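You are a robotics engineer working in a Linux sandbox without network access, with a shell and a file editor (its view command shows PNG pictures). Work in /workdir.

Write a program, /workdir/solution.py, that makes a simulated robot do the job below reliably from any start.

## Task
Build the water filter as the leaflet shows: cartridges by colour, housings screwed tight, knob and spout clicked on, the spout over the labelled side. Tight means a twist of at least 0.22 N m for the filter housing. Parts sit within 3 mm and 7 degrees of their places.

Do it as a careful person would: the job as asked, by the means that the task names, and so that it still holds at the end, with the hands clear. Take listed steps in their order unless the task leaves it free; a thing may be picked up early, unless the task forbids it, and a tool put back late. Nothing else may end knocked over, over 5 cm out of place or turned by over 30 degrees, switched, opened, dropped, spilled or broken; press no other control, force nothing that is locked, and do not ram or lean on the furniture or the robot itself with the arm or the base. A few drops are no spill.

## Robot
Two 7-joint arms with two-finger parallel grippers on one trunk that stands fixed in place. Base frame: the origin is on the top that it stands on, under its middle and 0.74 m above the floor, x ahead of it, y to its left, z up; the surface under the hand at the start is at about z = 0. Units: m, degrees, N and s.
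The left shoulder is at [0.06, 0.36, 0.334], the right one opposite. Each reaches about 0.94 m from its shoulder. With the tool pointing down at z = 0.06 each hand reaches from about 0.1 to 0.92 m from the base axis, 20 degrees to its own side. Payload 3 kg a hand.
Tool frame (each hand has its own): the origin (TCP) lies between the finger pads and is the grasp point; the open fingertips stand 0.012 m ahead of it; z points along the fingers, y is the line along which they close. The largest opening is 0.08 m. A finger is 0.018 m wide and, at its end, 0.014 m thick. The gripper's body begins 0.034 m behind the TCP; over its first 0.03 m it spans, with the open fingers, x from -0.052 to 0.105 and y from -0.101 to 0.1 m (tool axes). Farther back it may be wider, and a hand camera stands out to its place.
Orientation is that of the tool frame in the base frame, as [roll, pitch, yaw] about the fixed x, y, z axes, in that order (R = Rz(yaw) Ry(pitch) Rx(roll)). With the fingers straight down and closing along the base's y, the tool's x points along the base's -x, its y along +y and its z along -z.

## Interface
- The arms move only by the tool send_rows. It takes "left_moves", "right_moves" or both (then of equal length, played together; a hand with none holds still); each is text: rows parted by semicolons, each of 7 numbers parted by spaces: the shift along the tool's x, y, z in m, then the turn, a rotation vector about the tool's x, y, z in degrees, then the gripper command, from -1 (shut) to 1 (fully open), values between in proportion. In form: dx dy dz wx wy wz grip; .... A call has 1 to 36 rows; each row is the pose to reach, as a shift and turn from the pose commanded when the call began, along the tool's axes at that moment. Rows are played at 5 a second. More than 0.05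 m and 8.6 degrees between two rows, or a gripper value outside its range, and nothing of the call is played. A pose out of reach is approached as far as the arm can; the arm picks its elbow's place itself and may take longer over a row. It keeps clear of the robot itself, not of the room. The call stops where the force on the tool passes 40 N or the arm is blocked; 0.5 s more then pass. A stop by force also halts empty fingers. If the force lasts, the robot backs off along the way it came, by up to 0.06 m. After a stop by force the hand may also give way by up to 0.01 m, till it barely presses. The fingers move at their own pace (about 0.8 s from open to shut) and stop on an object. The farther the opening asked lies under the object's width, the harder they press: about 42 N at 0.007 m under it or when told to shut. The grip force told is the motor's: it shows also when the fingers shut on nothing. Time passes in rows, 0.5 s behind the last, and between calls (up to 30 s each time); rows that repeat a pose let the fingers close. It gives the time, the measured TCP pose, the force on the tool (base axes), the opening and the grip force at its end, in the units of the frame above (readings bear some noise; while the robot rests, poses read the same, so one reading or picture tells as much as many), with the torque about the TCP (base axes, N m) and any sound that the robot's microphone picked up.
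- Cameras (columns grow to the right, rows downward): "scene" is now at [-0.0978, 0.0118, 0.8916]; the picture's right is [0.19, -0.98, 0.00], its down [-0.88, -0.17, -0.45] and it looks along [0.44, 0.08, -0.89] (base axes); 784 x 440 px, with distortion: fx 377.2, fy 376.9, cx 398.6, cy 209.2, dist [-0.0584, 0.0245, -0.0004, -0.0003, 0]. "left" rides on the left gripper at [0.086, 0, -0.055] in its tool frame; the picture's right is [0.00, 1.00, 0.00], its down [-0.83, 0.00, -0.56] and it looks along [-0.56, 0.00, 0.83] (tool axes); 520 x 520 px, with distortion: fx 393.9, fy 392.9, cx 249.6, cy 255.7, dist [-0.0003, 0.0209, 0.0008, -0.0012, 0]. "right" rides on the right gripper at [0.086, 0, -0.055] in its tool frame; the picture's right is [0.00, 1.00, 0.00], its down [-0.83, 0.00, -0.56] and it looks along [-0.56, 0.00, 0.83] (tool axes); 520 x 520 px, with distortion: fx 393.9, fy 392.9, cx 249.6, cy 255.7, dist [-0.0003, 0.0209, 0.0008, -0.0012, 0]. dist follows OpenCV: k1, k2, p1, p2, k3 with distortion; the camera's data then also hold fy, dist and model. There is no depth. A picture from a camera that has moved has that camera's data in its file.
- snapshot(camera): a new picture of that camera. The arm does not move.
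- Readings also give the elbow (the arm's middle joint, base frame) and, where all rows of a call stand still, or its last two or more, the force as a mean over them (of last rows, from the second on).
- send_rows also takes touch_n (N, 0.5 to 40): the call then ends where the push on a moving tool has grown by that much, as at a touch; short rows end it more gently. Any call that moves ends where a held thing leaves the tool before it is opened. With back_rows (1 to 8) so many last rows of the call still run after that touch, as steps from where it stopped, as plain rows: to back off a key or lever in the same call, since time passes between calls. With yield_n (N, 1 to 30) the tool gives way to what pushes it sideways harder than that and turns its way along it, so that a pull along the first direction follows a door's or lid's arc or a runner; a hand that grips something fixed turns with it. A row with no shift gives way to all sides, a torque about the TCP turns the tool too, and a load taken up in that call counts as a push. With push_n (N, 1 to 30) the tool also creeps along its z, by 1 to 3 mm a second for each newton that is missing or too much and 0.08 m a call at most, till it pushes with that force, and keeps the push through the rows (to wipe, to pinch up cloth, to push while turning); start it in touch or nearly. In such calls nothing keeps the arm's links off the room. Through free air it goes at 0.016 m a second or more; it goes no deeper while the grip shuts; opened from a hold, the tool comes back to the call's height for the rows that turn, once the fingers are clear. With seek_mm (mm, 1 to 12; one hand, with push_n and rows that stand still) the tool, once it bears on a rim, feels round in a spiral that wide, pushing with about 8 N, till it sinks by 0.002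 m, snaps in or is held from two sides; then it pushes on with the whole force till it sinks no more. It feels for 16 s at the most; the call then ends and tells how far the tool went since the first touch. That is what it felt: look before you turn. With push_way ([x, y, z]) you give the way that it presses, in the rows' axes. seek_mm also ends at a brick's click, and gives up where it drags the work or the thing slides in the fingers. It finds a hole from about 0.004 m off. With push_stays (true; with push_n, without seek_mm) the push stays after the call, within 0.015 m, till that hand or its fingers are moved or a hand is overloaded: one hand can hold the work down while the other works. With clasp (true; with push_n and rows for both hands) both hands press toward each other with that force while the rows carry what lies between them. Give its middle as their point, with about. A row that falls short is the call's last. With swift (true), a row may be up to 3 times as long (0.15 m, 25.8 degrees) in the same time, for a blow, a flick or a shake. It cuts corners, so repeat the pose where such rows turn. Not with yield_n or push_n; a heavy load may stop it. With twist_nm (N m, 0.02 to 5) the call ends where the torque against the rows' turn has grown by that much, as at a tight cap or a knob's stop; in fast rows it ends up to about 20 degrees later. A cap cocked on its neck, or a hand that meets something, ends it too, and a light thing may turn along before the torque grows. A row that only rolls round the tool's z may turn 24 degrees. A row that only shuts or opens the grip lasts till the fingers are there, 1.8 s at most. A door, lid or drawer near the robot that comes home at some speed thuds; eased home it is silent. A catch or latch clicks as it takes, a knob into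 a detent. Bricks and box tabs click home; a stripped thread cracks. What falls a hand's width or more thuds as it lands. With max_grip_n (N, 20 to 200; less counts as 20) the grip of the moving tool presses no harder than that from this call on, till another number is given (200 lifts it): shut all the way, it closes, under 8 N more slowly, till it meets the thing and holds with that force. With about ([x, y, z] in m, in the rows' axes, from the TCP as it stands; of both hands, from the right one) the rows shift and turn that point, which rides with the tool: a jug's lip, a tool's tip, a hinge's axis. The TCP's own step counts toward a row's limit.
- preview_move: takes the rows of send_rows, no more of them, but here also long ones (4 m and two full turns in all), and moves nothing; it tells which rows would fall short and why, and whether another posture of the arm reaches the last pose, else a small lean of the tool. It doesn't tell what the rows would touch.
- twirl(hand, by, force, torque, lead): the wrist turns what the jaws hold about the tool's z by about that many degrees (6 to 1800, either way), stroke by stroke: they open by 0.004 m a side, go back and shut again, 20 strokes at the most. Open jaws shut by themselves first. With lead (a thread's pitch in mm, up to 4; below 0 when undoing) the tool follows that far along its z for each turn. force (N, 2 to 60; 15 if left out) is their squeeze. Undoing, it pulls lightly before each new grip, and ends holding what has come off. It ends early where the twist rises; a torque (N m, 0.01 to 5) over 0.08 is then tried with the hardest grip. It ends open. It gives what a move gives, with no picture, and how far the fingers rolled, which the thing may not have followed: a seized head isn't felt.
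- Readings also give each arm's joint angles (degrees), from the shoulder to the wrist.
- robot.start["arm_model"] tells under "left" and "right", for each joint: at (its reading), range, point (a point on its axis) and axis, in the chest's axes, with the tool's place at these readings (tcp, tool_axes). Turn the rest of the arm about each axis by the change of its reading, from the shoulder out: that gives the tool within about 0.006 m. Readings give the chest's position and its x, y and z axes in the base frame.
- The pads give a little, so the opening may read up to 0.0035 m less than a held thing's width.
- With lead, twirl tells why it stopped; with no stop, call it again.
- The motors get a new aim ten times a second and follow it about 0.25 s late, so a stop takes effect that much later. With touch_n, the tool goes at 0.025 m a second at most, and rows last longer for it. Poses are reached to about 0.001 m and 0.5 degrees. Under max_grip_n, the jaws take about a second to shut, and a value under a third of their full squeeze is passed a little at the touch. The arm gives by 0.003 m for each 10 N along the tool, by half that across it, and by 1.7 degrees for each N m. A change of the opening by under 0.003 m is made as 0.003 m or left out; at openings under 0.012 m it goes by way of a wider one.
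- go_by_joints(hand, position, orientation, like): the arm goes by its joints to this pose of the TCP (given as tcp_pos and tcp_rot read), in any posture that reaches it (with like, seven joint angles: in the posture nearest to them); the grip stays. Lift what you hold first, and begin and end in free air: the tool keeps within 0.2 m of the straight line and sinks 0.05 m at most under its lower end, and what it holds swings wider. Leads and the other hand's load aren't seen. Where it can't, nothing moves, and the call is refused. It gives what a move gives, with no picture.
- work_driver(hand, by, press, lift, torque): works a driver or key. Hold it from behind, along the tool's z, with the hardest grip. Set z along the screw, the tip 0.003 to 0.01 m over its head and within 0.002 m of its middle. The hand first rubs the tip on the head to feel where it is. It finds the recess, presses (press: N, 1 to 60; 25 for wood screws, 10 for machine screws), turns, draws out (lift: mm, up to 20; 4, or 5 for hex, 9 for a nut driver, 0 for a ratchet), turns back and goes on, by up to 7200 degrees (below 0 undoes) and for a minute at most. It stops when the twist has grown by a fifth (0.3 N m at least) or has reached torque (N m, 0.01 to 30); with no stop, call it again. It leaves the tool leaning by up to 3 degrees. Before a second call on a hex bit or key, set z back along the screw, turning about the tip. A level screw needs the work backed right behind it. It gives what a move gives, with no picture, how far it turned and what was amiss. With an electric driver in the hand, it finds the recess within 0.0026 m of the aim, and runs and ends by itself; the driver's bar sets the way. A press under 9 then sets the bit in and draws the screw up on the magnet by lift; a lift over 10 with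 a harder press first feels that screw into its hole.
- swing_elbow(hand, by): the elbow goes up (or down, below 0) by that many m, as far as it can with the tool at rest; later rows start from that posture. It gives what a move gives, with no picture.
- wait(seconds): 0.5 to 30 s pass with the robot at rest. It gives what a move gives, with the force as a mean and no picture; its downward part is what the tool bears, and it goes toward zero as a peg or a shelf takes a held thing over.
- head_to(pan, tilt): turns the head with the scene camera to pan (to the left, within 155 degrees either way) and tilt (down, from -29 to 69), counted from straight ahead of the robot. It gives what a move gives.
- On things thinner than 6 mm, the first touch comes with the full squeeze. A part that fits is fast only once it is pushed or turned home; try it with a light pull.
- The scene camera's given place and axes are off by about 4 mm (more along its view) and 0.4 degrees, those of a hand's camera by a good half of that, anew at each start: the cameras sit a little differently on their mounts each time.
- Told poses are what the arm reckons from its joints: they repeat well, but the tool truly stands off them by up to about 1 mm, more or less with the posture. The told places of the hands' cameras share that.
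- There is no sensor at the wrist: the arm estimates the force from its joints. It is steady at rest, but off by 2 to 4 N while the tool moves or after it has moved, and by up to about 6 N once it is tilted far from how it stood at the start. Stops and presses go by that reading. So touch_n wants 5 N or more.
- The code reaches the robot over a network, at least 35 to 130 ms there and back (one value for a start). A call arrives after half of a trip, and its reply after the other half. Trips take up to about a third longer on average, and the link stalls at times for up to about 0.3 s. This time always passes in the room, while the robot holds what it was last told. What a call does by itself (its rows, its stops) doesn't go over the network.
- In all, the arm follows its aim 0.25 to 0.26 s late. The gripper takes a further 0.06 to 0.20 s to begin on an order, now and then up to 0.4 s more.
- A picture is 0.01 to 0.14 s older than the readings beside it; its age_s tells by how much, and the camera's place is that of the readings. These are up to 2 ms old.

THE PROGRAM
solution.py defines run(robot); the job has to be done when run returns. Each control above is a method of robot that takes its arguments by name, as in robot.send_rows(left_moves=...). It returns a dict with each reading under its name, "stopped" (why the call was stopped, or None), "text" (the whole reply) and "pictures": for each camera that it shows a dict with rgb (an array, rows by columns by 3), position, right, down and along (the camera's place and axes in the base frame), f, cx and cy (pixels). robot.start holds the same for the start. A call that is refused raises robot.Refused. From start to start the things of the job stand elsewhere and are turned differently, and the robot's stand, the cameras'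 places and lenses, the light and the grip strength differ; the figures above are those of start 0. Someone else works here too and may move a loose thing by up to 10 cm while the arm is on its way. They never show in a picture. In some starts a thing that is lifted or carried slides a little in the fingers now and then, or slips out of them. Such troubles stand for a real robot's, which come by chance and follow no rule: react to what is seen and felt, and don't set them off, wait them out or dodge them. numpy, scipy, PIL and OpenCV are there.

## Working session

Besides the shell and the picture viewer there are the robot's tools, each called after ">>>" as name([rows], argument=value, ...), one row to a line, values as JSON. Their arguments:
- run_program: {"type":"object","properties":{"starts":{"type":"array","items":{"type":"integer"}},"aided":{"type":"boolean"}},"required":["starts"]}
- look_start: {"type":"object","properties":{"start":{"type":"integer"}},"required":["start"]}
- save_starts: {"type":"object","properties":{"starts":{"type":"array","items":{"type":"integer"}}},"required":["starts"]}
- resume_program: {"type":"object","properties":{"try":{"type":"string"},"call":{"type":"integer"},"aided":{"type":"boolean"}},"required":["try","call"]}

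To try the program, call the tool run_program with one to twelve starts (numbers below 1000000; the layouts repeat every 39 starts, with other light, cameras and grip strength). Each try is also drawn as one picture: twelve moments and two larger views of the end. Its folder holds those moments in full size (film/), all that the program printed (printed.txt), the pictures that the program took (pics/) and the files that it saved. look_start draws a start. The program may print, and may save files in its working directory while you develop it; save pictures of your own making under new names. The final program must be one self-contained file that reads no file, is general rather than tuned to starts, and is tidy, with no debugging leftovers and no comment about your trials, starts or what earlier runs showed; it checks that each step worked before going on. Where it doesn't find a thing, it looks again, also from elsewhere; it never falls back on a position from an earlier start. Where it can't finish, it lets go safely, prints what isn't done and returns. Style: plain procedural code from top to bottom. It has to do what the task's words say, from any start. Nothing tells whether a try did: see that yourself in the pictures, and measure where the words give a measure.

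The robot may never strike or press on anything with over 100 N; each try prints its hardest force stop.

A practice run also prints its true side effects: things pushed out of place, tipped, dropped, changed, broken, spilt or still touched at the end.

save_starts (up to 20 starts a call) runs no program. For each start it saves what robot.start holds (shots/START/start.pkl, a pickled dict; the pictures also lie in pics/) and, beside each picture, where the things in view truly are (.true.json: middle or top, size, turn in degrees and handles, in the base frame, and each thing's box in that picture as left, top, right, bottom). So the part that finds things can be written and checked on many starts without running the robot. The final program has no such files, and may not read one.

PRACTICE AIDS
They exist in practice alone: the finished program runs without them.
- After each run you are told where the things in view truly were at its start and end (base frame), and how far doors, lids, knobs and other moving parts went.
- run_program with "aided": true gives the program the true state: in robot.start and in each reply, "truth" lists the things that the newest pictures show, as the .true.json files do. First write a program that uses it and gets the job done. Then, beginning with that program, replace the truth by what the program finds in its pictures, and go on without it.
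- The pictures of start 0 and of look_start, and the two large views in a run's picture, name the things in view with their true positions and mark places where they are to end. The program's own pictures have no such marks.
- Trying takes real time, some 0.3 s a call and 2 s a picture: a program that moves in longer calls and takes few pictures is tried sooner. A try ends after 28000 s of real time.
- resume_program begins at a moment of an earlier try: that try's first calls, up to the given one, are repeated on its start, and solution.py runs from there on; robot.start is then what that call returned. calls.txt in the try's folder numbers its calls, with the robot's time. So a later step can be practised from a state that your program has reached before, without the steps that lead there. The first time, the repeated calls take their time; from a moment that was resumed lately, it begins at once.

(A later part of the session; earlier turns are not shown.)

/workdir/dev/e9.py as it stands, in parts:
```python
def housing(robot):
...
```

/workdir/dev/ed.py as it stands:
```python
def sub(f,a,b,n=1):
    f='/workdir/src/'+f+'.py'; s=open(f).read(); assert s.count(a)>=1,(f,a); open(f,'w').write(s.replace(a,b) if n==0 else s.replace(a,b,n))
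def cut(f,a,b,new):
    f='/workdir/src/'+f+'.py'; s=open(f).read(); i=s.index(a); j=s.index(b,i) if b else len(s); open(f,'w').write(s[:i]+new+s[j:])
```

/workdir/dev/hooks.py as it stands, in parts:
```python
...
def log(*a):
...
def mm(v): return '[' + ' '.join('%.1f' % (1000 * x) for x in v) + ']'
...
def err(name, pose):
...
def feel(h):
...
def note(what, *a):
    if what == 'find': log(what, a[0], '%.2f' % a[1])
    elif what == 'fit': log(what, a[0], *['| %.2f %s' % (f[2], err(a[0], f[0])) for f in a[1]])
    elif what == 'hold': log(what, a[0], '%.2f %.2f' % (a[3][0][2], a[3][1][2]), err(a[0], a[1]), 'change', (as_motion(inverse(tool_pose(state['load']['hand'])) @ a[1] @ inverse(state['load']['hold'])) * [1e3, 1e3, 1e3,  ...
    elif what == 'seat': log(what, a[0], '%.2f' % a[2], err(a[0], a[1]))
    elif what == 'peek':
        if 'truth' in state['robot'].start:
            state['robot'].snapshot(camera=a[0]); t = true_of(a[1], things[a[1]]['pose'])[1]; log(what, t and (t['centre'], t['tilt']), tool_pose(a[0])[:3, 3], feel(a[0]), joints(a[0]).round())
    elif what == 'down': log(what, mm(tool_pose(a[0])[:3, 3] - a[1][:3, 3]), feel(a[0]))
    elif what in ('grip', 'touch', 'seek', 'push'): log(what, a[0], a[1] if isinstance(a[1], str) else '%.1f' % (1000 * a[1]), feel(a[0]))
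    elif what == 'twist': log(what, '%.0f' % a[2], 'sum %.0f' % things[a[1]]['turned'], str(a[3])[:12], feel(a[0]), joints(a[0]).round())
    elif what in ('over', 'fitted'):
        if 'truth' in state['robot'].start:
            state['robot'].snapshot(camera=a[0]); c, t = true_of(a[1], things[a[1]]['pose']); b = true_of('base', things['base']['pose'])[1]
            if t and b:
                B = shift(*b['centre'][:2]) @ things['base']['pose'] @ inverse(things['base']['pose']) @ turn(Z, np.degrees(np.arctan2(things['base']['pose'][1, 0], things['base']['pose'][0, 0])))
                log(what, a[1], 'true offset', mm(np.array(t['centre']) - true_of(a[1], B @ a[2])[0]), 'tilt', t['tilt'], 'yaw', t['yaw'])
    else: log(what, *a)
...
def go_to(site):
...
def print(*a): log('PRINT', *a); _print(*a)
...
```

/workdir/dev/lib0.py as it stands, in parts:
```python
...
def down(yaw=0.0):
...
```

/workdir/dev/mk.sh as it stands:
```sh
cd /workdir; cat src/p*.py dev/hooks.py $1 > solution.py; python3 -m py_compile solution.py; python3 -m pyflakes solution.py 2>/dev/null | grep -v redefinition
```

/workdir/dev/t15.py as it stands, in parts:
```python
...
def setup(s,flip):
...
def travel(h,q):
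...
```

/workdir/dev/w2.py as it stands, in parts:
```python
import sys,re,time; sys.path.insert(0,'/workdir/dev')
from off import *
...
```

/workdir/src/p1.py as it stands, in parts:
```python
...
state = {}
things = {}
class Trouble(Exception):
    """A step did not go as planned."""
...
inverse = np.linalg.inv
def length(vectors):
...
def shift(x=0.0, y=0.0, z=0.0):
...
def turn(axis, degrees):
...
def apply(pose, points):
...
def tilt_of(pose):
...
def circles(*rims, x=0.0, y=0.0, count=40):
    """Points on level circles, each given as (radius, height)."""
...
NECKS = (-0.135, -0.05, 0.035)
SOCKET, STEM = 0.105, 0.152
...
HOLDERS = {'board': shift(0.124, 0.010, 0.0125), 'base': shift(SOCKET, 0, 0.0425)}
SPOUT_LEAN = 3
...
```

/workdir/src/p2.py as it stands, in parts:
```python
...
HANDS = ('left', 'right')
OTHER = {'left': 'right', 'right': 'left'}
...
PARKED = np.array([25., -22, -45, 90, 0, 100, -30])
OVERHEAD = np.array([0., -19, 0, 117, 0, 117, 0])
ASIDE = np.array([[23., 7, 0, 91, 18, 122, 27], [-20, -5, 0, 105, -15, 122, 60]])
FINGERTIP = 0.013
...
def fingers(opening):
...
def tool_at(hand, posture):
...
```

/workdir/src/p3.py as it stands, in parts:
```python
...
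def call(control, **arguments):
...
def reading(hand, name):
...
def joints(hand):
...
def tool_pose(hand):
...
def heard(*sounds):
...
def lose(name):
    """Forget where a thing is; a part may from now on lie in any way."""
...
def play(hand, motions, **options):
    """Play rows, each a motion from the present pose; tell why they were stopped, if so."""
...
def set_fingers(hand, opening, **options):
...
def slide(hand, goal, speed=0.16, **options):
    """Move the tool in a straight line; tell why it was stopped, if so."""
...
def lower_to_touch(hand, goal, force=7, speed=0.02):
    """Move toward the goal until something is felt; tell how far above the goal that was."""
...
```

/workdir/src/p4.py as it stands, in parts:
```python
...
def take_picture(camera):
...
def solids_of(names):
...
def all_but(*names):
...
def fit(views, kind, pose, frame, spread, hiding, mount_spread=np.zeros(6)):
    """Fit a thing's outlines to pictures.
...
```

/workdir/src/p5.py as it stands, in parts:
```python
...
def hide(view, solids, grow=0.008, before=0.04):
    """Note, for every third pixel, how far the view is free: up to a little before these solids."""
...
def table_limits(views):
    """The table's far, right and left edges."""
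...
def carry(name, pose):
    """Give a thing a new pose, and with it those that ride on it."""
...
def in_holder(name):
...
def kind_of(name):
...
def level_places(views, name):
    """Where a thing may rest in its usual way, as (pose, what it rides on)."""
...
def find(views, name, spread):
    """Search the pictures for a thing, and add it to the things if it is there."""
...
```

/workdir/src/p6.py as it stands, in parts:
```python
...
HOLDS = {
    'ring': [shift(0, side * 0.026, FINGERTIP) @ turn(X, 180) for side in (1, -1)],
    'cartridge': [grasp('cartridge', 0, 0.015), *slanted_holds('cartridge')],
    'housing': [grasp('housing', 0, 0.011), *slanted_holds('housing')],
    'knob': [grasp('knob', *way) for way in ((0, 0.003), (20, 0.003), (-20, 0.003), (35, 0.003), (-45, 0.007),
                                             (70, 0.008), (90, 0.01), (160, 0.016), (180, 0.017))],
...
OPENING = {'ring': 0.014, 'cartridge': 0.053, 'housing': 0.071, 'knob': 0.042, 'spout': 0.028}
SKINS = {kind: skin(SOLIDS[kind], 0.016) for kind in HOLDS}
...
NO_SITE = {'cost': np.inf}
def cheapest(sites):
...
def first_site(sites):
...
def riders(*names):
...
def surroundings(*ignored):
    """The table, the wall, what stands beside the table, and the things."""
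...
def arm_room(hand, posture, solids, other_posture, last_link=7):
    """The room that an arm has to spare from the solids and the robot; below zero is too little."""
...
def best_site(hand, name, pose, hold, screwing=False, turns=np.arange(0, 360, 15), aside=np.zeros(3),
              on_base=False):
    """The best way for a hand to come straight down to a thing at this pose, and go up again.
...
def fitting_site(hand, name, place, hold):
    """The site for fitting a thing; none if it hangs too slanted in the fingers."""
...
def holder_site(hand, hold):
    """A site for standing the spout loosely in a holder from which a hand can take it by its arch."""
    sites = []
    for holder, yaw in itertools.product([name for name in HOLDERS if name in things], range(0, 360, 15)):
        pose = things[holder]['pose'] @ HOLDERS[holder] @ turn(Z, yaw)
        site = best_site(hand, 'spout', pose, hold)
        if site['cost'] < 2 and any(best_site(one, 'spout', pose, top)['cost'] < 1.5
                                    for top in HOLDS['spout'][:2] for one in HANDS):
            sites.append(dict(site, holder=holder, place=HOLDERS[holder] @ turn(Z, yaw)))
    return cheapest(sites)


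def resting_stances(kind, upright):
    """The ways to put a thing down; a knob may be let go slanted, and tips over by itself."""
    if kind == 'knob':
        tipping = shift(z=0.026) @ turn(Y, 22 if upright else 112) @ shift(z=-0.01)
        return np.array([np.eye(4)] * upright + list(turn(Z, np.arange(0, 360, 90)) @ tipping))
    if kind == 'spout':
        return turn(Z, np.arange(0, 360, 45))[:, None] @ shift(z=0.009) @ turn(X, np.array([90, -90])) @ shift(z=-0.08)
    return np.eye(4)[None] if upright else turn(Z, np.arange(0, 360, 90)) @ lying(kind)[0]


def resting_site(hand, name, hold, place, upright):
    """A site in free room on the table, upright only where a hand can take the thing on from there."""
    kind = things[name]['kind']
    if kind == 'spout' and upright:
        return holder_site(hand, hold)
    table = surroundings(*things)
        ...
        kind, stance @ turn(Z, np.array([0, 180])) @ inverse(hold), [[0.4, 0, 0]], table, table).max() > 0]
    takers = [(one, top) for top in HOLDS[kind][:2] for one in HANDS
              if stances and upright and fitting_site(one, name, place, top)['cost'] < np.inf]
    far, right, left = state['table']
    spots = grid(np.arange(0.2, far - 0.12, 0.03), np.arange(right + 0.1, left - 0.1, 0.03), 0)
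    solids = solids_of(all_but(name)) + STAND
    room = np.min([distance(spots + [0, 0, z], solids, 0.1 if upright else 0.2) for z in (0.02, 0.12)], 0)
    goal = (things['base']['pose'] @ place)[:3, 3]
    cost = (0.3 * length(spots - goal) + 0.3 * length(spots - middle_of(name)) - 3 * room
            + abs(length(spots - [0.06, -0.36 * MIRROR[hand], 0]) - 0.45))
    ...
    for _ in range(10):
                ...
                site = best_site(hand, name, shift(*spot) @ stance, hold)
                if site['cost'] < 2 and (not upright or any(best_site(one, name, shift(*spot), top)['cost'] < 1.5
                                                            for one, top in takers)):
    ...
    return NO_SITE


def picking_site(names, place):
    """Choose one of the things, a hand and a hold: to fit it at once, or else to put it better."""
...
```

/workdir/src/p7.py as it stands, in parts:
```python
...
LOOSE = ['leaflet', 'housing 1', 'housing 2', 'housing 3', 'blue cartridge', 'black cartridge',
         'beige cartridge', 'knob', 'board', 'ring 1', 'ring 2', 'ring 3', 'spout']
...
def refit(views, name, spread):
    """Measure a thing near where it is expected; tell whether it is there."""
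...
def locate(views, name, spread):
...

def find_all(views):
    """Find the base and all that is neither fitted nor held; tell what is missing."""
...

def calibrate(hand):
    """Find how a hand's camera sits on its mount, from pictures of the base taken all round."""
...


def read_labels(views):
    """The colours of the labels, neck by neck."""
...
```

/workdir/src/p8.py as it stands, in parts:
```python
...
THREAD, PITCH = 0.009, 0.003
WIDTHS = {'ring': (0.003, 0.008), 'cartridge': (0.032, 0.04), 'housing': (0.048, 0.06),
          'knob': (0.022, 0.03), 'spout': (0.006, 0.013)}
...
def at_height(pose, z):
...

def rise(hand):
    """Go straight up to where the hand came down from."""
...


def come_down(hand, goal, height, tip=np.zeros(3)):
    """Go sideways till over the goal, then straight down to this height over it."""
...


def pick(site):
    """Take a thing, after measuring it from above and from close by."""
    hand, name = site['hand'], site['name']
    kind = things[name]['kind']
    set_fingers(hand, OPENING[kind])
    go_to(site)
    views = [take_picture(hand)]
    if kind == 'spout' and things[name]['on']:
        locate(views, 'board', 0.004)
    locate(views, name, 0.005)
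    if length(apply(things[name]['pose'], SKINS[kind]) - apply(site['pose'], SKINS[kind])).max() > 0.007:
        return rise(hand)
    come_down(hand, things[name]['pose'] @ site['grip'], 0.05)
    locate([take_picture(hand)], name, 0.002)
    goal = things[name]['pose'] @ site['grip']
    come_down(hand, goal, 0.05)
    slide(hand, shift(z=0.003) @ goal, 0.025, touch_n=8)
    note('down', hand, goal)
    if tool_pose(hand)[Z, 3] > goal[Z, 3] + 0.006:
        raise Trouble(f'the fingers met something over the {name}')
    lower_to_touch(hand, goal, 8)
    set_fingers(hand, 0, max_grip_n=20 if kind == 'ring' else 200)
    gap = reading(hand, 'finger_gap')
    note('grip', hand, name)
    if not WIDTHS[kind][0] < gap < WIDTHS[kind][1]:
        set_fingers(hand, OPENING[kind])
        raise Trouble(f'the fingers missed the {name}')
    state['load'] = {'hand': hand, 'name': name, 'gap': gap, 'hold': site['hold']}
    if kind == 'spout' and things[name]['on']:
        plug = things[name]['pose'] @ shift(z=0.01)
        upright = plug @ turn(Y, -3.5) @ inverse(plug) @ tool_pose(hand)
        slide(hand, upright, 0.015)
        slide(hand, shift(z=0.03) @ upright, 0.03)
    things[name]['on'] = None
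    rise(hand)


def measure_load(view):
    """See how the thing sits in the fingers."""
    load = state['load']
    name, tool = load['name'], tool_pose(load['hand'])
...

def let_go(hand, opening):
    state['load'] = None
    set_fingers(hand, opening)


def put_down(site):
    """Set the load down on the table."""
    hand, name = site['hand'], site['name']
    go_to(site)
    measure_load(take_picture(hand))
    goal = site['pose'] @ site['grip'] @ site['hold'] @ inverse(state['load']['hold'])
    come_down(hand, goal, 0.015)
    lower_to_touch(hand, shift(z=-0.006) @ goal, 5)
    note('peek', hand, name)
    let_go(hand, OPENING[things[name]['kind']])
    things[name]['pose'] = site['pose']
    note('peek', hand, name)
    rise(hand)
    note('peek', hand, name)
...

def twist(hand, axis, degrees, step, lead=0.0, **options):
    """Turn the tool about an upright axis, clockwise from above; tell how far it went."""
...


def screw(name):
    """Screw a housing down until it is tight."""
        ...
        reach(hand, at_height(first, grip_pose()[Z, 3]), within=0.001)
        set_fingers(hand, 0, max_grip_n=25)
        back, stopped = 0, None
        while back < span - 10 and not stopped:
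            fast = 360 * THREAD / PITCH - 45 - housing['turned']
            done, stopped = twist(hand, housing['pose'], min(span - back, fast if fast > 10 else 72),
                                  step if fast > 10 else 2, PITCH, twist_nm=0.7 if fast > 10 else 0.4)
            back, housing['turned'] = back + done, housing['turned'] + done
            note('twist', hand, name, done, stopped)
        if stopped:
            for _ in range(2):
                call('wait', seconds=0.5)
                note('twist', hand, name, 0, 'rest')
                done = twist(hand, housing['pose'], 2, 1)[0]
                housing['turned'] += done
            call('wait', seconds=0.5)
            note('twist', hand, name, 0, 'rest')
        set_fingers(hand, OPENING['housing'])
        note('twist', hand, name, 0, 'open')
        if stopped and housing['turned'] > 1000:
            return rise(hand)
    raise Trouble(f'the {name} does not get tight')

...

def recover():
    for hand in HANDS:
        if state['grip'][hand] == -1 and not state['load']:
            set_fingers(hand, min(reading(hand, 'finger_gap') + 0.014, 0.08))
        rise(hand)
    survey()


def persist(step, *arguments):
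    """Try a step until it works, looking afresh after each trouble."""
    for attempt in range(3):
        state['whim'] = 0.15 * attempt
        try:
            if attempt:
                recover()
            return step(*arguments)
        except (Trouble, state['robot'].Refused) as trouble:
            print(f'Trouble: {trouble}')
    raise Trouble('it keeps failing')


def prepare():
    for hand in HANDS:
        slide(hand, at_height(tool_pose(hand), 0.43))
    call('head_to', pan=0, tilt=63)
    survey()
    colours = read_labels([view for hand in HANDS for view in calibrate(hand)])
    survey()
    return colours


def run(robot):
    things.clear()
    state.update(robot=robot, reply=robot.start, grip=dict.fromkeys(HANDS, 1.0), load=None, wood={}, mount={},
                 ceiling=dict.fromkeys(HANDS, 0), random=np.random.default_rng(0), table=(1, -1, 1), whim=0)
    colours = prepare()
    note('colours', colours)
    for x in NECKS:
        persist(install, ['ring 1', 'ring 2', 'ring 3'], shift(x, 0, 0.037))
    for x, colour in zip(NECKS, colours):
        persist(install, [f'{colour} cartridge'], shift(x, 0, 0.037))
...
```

```bash
cd /workdir && cp -r src src_bak2 && cat > dev/e14.py <<'EOF'
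import sys; sys.path.insert(0,'/workdir/dev')
from ed import *
cut('p7','def find_all(views):','def calibrate(hand):','''def check_all(views):
    """Find the base, and forget the loose things that are no longer where they were."""
    held = [state['load']['name']] if state['load'] else []
    hand_views = [view for view in views if view['camera'] != 'scene']
    for view in views:
        view.pop('free', None)
        hide(view, view['robot'] + solids_of(held))
    state['table'] = table_limits(views)
    if not ('base' in things and refit(hand_views, 'base', 0.003)):
        for pose, _ in level_places(views, 'base'):
            things.setdefault('base', {'kind': 'base', 'pose': pose, 'on': None})
            carry('base', pose)
        if not ('base' in things and refit(hand_views, 'base', 0.006)):
            return False
    base = things['base']['pose']
    for view in views:
        if view['camera'] == 'scene':
            view['pose'] = view['pose'] @ fit([view], 'base', base, base, np.zeros(6), solids_of(all_but('base')),
                                              [0.003, 0.003, 0.004, 0.4, 0.4, 0.4])[1]
    for name in all_but('base', *riders('base'), *held):
        if not refit(views, name, 0.003):
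            lose(name)
    return True


def find_all(views):
    """Search for the things whose places are not known; tell whether all were found."""
    for view in views:
        del view['free']
        hide(view, view['robot'] + solids_of(all_but('board', *riders('board'))))
    for name in LOOSE:
        if name not in things:
            find(views, name, 0.003)
        if name in things and name != 'board':
            for view in views:
                hide(view, solids_of([name]))
    return all(name in things for name in LOOSE)


def survey():
    """Look over the table from above, and from the sides too if something is missing or has fallen."""
    for hand in sorted(HANDS, key=lambda hand: tool_pose(hand)[Z, 3]):
        travel(hand, OVERHEAD)
    views = [take_picture(camera) for camera in (*HANDS, 'scene')]
    if check_all(views) and state['lost'] <= set(things) and find_all(views):
        return
    for hand in HANDS:
        travel(OTHER[hand], PARKED)
        for posture in ASIDE:
            travel(hand, posture + state['whim'] * state['random'].uniform(-1, 1, 7) * [0, 0, 0, 0, 20, 20, 60])
            views.append(take_picture(hand))
    if not check_all(views):
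        raise Trouble('the base is not to be seen')
    find_all(views)
    note('survey', [name for name in LOOSE if name not in things], [(name, 0) for name in state['lost']])


''')
cut('p8','def rise(hand):','def come_down','''def let_go(hand, opening):
    state['load'] = None
    set_fingers(hand, opening)


def rise(hand):
    """Go straight up to where the hand came down from; a load that is caught is left behind."""
    load = state['load']
    if tool_pose(hand)[Z, 3] < state['ceiling'][hand] - 0.005:
        if slide(hand, at_height(tool_pose(hand), state['ceiling'][hand]), 0.1):
            if load and load['hand'] == hand:
                let_go(hand, OPENING[kind_of(load['name'])])
                lose(load['name'])
            raise Trouble('the hand met something on its way up')
    state['ceiling'][hand] = 0


''')
cut('p8','def pick(site):','def twist(hand','''def pick(site):
    """Take a thing, after measuring it from above and from close by."""
    hand, name = site['hand'], site['name']
    thing, kind = things[name], kind_of(name)
    set_fingers(hand, OPENING[kind])
    go_to(site)
    views = [take_picture(hand)]
    if in_holder(name) and thing['on']:
        locate(views, thing['on'], 0.004)
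    locate(views, name, 0.005)
    if length(apply(thing['pose'], SKINS[kind]) - apply(site['pose'], SKINS[kind])).max() > 0.007:
        return rise(hand)
    if not in_holder(name):
        come_down(hand, thing['pose'] @ site['grip'], 0.05)
        locate(views[:name in state['lost']] + [take_picture(hand)], name, 0.002)
    goal = thing['pose'] @ site['grip']
    come_down(hand, goal, 0.05)
    slide(hand, shift(z=0.003) @ goal, 0.025, touch_n=8)
    note('down', hand, goal, name)
    if tool_pose(hand)[Z, 3] > goal[Z, 3] + 0.006:
        lose(name)
        raise Trouble(f'the fingers met something over the {name}')
    lower_to_touch(hand, goal, 8)
    set_fingers(hand, 0, max_grip_n=20 if kind == 'ring' else 200)
    gap = reading(hand, 'finger_gap')
    note('grip', hand, name)
    if not WIDTHS[kind][0] < gap < WIDTHS[kind][1]:
        set_fingers(hand, OPENING[kind])
        lose(name)
        raise Trouble(f'the fingers missed the {name}')
    state['load'] = {'hand': hand, 'name': name, 'gap': gap, 'hold': site['hold'], 'tries': 0}
    thing['on'] = None
    if in_holder(name):
        plug = thing['pose'] @ shift(z=0.01)
        upright = plug @ turn(Y, -SPOUT_LEAN - 0.5) @ inverse(plug) @ tool_pose(hand)
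        slide(hand, upright, 0.015)
        slide(hand, shift(z=0.03) @ upright, 0.03)
    elif site['aside'].any():
        slide(hand, shift(*site['aside'][:2], 0.006) @ tool_pose(hand), 0.04)
    rise(hand)


def measure_load(view):
    """See how the thing sits in the fingers; tell whether it was made out."""
    load = state['load']
    name, tool = load['name'], tool_pose(load['hand'])
    kind = kind_of(name)
    spreads = [[0.002 * more, 0.0005, 0.002 * more, 4 if kind == 'ring' else 0.5, 2 * more, 0.5] for more in (1, 3)]
    if kind == 'spout' and load['hold'][Z, Z] < -0.87:
        spreads = [[0, 0.0005, 0, 0.5, 2 * more, 0.5] for more in (1, 3)]
    fits = [fit([view], kind, tool @ load['hold'], tool @ shift(z=0.005), spread, solids_of(all_but(name)))
            for spread in spreads]
    pose, _, share = fits[1] if fits[1][2] > fits[0][2] + 0.08 else fits[0]
    note('hold', name, pose, share, fits)
    if share > 0.33:
        load['hold'], things[name]['pose'] = inverse(tool) @ pose, pose
    return share > 0.33


def tool_goal(site, pose):
    """Where the tool has to go to give the load this pose, as it now sits in the fingers."""
    return pose @ site['grip'] @ site['hold'] @ inverse(state['load']['hold'])


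def bring(site, place):
    """Carry the load over its place on the base, measuring both; gives the tool's goal."""
    hand, load = site['hand'], state['load']
    go_to(site)
    for spread in (0.005, 0.002):
        view = take_picture(hand)
        if not measure_load(view):
            raise Trouble(f'the {load["name"]} has turned in the fingers')
        locate([view], 'base', spread)
        goal = tool_goal(site, things['base']['pose'] @ place)
        come_down(hand, goal, 0.032, load['hold'][:3, 3])
    return goal


def press(hand, force, rows, **options):
    play(hand, [np.zeros(6)] * rows, push_n=force, push_way=(-tool_pose(hand)[Z, :3]).tolist(), **options)


def settle(hand, goal):
    """Lower the load into its seat, feeling round for it if it lands on a rim."""
    high = lower_to_touch(hand, shift(z=-0.005) @ goal) - 0.005
    note('touch', hand, high)
    for width in (3, 6):
        if high > 0.004:
            press(hand, 8, 4, seek_mm=width)
            note('seek', hand, 0)
            high = lower_to_touch(hand, at_height(tool_pose(hand), goal[Z, 3] - 0.005)) - 0.005
            note('touch', hand, high)
    if high > 0.004:
        raise Trouble(f'the {state["load"]["name"]} does not go into its seat')


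def put_down(site):
    """Set the load down on the table, or the spout into a holder, to take it in another way."""
    hand, name = site['hand'], site['name']
    go_to(site)
    measured = measure_load(take_picture(hand))
    goal = tool_goal(site, site['pose'])
    come_down(hand, goal, 0.03 if 'holder' in site or not measured else 0.015, state['load']['hold'][:3, 3])
    if 'holder' in site:
        settle(hand, goal)
    else:
        lower_to_touch(hand, shift(z=-0.006) @ goal, 5)
    note('peek', hand, name)
    let_go(hand, OPENING[kind_of(name)])
    things[name]['pose'] = site['pose'] @ turn(Y, SPOUT_LEAN * ('holder' in site))
    state['lost'].discard(name)
    rise(hand)
    note('peek', hand, name)
    if not measured or 5 < tilt_of(site['pose']) % 90 < 85:
        lose(name)
        survey()


def click(hand):
    """Push the load home till it snaps."""
    for force in (22, 27, 30, 30):
        press(hand, force, 6)
        note('push', hand, force / 1000)
        if heard('snap', 'click'):
            return
    slide(hand, shift(z=-0.002) @ tool_pose(hand), 0.005)
    note('push', hand, 0)
    if not heard('snap', 'click'):
        raise Trouble(f'the {state["load"]["name"]} does not click home')


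def mark_fitted(name, place):
    things[name].update(pose=things['base']['pose'] @ place, on='base')
    state['lost'].discard(name)
    state['load'] = None


def fit_part(site, place):
    """Fit the load at its place on the base."""
    hand, name = site['hand'], site['name']
    kind = kind_of(name)
    goal = bring(site, place)
    note('over', hand, name, place)
    if kind == 'ring':
        come_down(hand, goal, 0.018, state['load']['hold'][:3, 3])
    else:
        settle(hand, shift(z={'cartridge': 0, 'housing': THREAD}.get(kind, 0.002)) @ goal)
    if kind in ('knob', 'spout'):
        click(hand)
    mark_fitted(name, place)
    if kind in ('knob', 'spout'):
        press(hand, 2, 5)
    set_fingers(hand, 0.012 if kind == 'ring' else OPENING[kind])
    rise(hand)
    note('fitted', hand, name, place)


def put_aside(place):
    """Put the load down, upright if that can be done."""
    load = state['load']
    site = first_site(resting_site(load['hand'], load['name'], load['hold'], place, upright)
                      for upright in (True, False))
    if site is NO_SITE:
        raise Trouble(f'there is no room to put the {load["name"]} down')
    put_down(site)


def install(names, place):
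    """Get one of these things to a place on the base, by way of the table if need be; tell which."""
    for _ in range(14):
        load = state['load']
        if load:
            load['tries'] += 1
            site = fitting_site(load['hand'], load['name'], place, load['hold']) if load['tries'] < 3 else NO_SITE
            if site is NO_SITE:
                put_aside(place)
            else:
                fit_part(site, place)
            continue
        known = [name for name in names if name in things]
        for name in known:
            there = length((things[name]['pose'] - things['base']['pose'] @ place)[:2, 3]) < 0.02
            if there and (things[name]['on'] == 'base' or kind_of(name) == 'ring'):
                mark_fitted(name, place)
                return name
        loose = [name for name in known if things[name]['on'] != 'base']
        site = picking_site(loose, place)
        if site is NO_SITE:
            raise Trouble('no hand can take the part' if loose else 'the part is not to be seen')
        pick(site)
    raise Trouble('the part could not be brought to its place')


def high_side(view, name):
    """The direction in which a ring rides up on its neck, or None if it lies flat in its seat."""
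    seat, hiding = things[name]['pose'], solids_of(all_but(name))
    flat = fit([view], 'ring', seat, seat, [0.001, 0.001, 0, 0, 0, 0], hiding)[2]
    fits = [fit([view], 'ring', shift(z=0.015) @ seat, seat, [0.004, 0.004, 0, 0, 0, 0], hiding)]
    for way, off in itertools.product(range(0, 360, 45), (0.001, 0.01)):
        low_side = seat @ turn(Z, way) @ shift(-0.026 - off)
        fits.append(fit([view], 'ring', low_side @ turn(Y, -17) @ shift(0.026), low_side,
                        [0.002, 0.001, 0, 2.5, 3, 0], hiding))
    pose, _, share = max(fits, key=lambda found: found[2])
    note('seat', name, pose, share, flat)
    if max(flat, share) < 0.5:
        lose(name)
        raise Trouble(f'the {name} is not on its neck')
    if flat < share:
        wall = apply(inverse(seat) @ pose, circles((0.026, 0)))
        high = wall[np.argmin(length(wall[:, :2]) - 0.3 * wall[:, Z])]
        return np.degrees(np.arctan2(high[Y], high[X]))


def seat_ring(name):
    """See that a ring lies flat round its neck; if not, centre it and press its high side down."""
    over = shift(z=FINGERTIP + 0.005) @ turn(X, 180)
    site = cheapest(best_site(hand, name, things[name]['pose'], over, on_base=True) for hand in HANDS)
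    for _ in range(5):
        if site is NO_SITE:
            break
        go_to(site)
        view = take_picture(site['hand'])
        locate([view], 'base', 0.002)
        way = high_side(view, name)
        if way is None:
            return
        across = things[name]['pose'] @ turn(Z, way)
        site = cheapest(best_site(hand, name, across, over, turns=np.array([75, 90, 105, 255, 270, 285]),
                                  on_base=True) for hand in HANDS)
        if site is not NO_SITE:
            smooth_ring(site)
    raise Trouble(f'the {name} does not lie in its seat')


def smooth_ring(site):
    """Close the fingers round a ring, then run one of them down the neck on its high side."""
    hand, name = site['hand'], site['name']
    before = things[name]['pose']
    set_fingers(hand, 0.08)
    go_to(site)
    locate([take_picture(hand)], 'base', 0.002)
    across = things[name]['pose'] @ inverse(before) @ site['pose']
    come_down(hand, across @ site['grip'], 0.03)
    lower_to_touch(hand, across @ shift(z=-0.0035) @ site['grip'])
    note('push', hand, 0)
    set_fingers(hand, 0.055, max_grip_n=20)
    note('push', hand, 0)
    set_fingers(hand, 0.062)
    for inward, height in ((0, 0.022), (0.01, 0.022), (0.009, 0.012), (0.006, 0.012)):
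        slide(hand, across @ shift(-inward, 0, height) @ site['grip'], 0.03)
        note('push', hand, height)
    lower_to_touch(hand, across @ shift(-0.006) @ site['grip'], 10)
    note('push', hand, 0)
    rise(hand)


''')
cut('p8',"        set_fingers(hand, 0, max_grip_n=25)\n","    raise Trouble(f'the {name} does not get tight')",'''        set_fingers(hand, 0, max_grip_n=25)
        if not WIDTHS['housing'][0] < reading(hand, 'finger_gap') < WIDTHS['housing'][1]:
            set_fingers(hand, OPENING['housing'])
            lose(name)
            raise Trouble(f'the {name} is not on its neck')
        back, stopped = 0, None
        while back < span - 10 and not stopped:
            fast = 360 * THREAD / PITCH - 45 - housing['turned']
            done, stopped = twist(hand, housing['pose'], min(span - back, fast if fast > 10 else 72),
                                  step if fast > 10 else 2, PITCH, twist_nm=0.7 if fast > 10 else 0.4)
            back, housing['turned'] = back + done, housing['turned'] + done
            note('twist', hand, name, done, stopped)
        tight = stopped and housing['turned'] > 1000
        if tight:
            twist(hand, housing['pose'], 3, 1)
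            note('twist', hand, name, 0, 'more')
        set_fingers(hand, OPENING['housing'])
        if tight:
            return rise(hand)
''')
cut('p8','def recover():',None,'''def recover():
    for hand in HANDS:
        if state['grip'][hand] == -1 and not (state['load'] and state['load']['hand'] == hand):
            set_fingers(hand, min(reading(hand, 'finger_gap') + 0.014, 0.08))
        rise(hand)
    survey()


def persist(step, *arguments):
    """Try a step until it works, looking afresh after each trouble; tell whether it did."""
    for attempt in range(7):
        state['whim'] = 0.15 * min(attempt, 3)
        try:
            if attempt:
                recover()
            step(*arguments)
            return True
        except (Trouble, state['robot'].Refused) as trouble:
            print(f'Trouble: {trouble}')
    return False


def prepare():
    for hand in HANDS:
        if tool_pose(hand)[Z, 3] < 0.42:
            slide(hand, at_height(tool_pose(hand), 0.43))
    call('head_to', pan=0, tilt=63)
    survey()
    state['colours'] = read_labels([view for hand in HANDS for view in calibrate(hand)])
    note('colours', state['colours'])
    survey()


def do_ring(neck):
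    seat_ring(install(['ring 1', 'ring 2', 'ring 3'], shift(NECKS[neck], 0, 0.037)))


def do_cartridge(neck):
    install([f'{state["colours"][neck]} cartridge'], shift(NECKS[neck], 0, 0.037))


def do_housing(neck):
    screw(install(['housing 1', 'housing 2', 'housing 3'], shift(NECKS[neck], 0, 0.042)))


def withdraw():
    if state['load']:
        put_aside(np.eye(4))
    for hand in sorted(HANDS, key=lambda hand: tool_pose(hand)[Z, 3]):
        travel(hand, PARKED)


STEPS = [('find the parts', prepare),
         *[(f'{what} on neck {neck + 1}', step, neck)
           for what, step in (('ring', do_ring), ('cartridge', do_cartridge), ('tight housing', do_housing))
           for neck in range(3)],
         ('knob', install, ['knob'], shift(STEM, 0, 0.045)),
         ('spout', install, ['spout'], shift(SOCKET, 0, 0.042) @ turn(Z, -90))]


def run(robot):
    things.clear()
    state.update(robot=robot, reply=robot.start, grip=dict.fromkeys(HANDS, 1.0), load=None, lost=set(),
                 wood={}, mount={}, ceiling=dict.fromkeys(HANDS, 0), table=(1, -1, 1), whim=0,
                 random=np.random.default_rng(0))
    steps = list(STEPS)
    while steps and persist(*steps[0][1:]):
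        steps.pop(0)
    persist(withdraw)
    print('Not done: ' + ', '.join(step[0] for step in steps) if steps else 'The filter is built.')
''')
EOF
python3 dev/e14.py && python3 - <<'EOF'
import sys; sys.path.insert(0,'/workdir/dev')
s=open('/workdir/dev/hooks.py').read()
s=s.replace("elif what == 'seat': log(what, a[0], '%.2f' % a[2], err(a[0], a[1]))","elif what == 'seat': log(what, a[0], 'tilted %.2f flat %.2f' % (a[2], a[3]), err(a[0], a[1]))")
s=s.replace("elif what == 'down': log(what, mm(tool_pose(a[0])[:3, 3] - a[1][:3, 3]), feel(a[0]))","elif what == 'down': log(what, mm(tool_pose(a[0])[:3, 3] - a[1][:3, 3]), feel(a[0]))\n    elif what == 'survey': log(what, a[0], [(n, things[n]['pose'][:3, 3].round(3).tolist(), round(tilt_of(things[n]['pose']))) for n in state['lost'] if n in things])")
open('/workdir/dev/hooks.py','w').write(s)
EOF
sh dev/mk.sh
```

```text
(no output)
```

```bash
cd /workdir && cat > dev/e15.py <<'EOF'
import sys; sys.path.insert(0,'/workdir/dev')
from ed import *
sub('p8',"""    things[name]['pose'] = site['pose'] @ turn(Y, SPOUT_LEAN * ('holder' in site))
""","""    things[name].update(pose=site['pose'] @ turn(Y, SPOUT_LEAN * bool(holder)),
                        on='board' if holder == 'board' else None)
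""")
sub('p8',"""    hand, name = site['hand'], site['name']
    go_to(site)
    measured""","""    hand, name, holder = site['hand'], site['name'], site.get('holder')
    go_to(site)
    measured""")
sub('p8',"0.03 if 'holder' in site or not measured else 0.015","0.015 if measured and not holder else 0.03")
sub('p8',"    if 'holder' in site:\n","    if holder:\n")
sub('p8',"    if not measured or 5 < tilt_of(site['pose']) % 90 < 85:\n","    if not measured or 5 < tilt_of(site['pose']) % 90 < 85 or (name == 'spout' and not holder):\n")
sub('p8',"for upright in (True, False))\n    if site is NO_SITE:\n        raise Trouble(f'there","for upright in ((True, False) if load['tries'] < 5 else (False, True)))\n    if site is NO_SITE:\n        raise Trouble(f'there")
sub('p8',"        put_aside(np.eye(4))\n","        put_aside(None)\n")
sub('p6',"""        return turn(Z, np.arange(0, 360, 45))[:, None] @ shift(z=0.009) @ turn(X, np.array([90, -90])) @ shift(z=-0.08)
""","""        ways = [shift(z=0.009) @ turn(X, side) @ shift(z=-0.08) for side in (90, -90)] + [np.eye(4)]
        return turn(Z, np.arange(0, 360, 45))[:, None] @ ways
""")
sub('p6',"""    takers = [(one, top) for top in HOLDS[kind][:2] for one in HANDS
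              if stances and upright and fitting_site(one, name, place, top)['cost'] < np.inf]
""","""    goes_on = stances and upright and place is not None
    takers = [(one, top) for top in HOLDS[kind][:2] for one in HANDS
              if goes_on and fitting_site(one, name, place, top)['cost'] < np.inf]
""")
sub('p6',"""    goal = (things['base']['pose'] @ place)[:3, 3]
    cost = (0.3 * length(spots - goal)""","""    goal = (things['base']['pose'] @ (place if goes_on else np.eye(4)))[:3, 3]
    cost = (0.3 * length(spots - goal)""")
sub('p6',"(not upright or any(best_site(one","(not goes_on or any(best_site(one")
sub('p6',"""dict(site, holder=holder, place=HOLDERS[holder] @ turn(Z, yaw))""","dict(site, holder=holder)")
EOF
python3 dev/e15.py; sh dev/mk.sh; cat > dev/t18.py <<'EOF'
import sys; sys.path.insert(0,'/workdir/dev'); import t15; from t15 import *
old=m.route
def route(h,goal):
    try: return old(h,goal)
    except m.Trouble:
        print('\nFAIL',h,m.joints(h).round(),goal.round(),m.joints(m.OTHER[h]).round(),m.state['load'] and m.state['load']['name'], m.tool_at(h,m.joints(h))[:3,3], m.tool_at(h,goal)[:3,3])
        S_=m.surroundings(); print(m.arm_room(h,np.array([m.joints(h),goal]),S_,m.joints(m.OTHER[h])))
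        for k in range(6):
            try: print([q.round() for q in old(h,goal)])
            except m.Trouble: print('no')
        raise
m.route=route
setup(23,0); free=lambda k:sorted([n for n,t in m.things.items() if t['kind']==k and t['on']!='base'],key=lambda n:m.tilt_of(m.things[n]['pose']))
for x in m.NECKS: job(free('ring'),S(x,0,0.036))
for x,c in zip(m.NECKS,m.COLOURS): job([c+' cartridge'],S(x,0,0.037))
for x in m.NECKS: job(free('housing'),S(x,0,0.042))
job(['knob'],S(m.STEM,0,0.045)); job(['spout'],S(m.SOCKET,0,0.042)@turn(2,-90))
EOF
OMP_NUM_THREADS=1 python3 dev/t18.py 2>&1 | tail -20
```

```text
[array([ 46., -16.,  -0., 169., -98.,  -9.,  87.]), array([ 17., -23.,   4., 139.,   6.,  10.,  84.]), array([ -1., -14.,   3., 163., 119.,  75.,  27.])]
[array([ 80., -52., -28., 144., -48.,  -8.,  61.]), array([ -1., -14.,   3., 163., 119.,  75.,  27.])]
[array([ 61., -67.,   6., 161.,  12.,  31.,  86.]), array([ -1., -14.,   3., 163., 119.,  75.,  27.])]
[array([  55.,  -11.,    1.,  157., -130.,  -18.,   95.]), array([ 32., -16.,  -8., 155.,  23.,  37.,  40.]), array([ -1., -14.,   3., 163., 119.,  75.,  27.])]
[array([  38.,  -25.,   13.,  148., -102.,  -21.,   70.]), array([ -1., -14.,   3., 163., 119.,  75.,  27.])]
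Traceback (most recent call last):
  File "/workdir/dev/t18.py", line 16, in <module>
    for x in m.NECKS: job(free('housing'),S(x,0,0.042))
                      ~~~^^^^^^^^^^^^^^^^^^^^^^^^^^^^^^
  File "/workdir/dev/t15.py", line 44, in job
    travel(h,s['above']); m.things[name]['pose']=s['pose']; m.state['load']=None; out+='>' if m.tilt_of(s['pose'])<1 else '_'
    ~~~~~~^^^^^^^^^^^^^^
  File "/workdir/dev/t15.py", line 31, in travel
    legs.append(len(m.route(h,q))); m.state['reply'][h+'_joint angles']=q
                    ~~~~~~~^^^^^
  File "/workdir/dev/t18.py", line 4, in route
    try: return old(h,goal)
                ~~~^^^^^^^^
  File "sol", line 1216, in route
sol.Trouble: the arm has no free way
```

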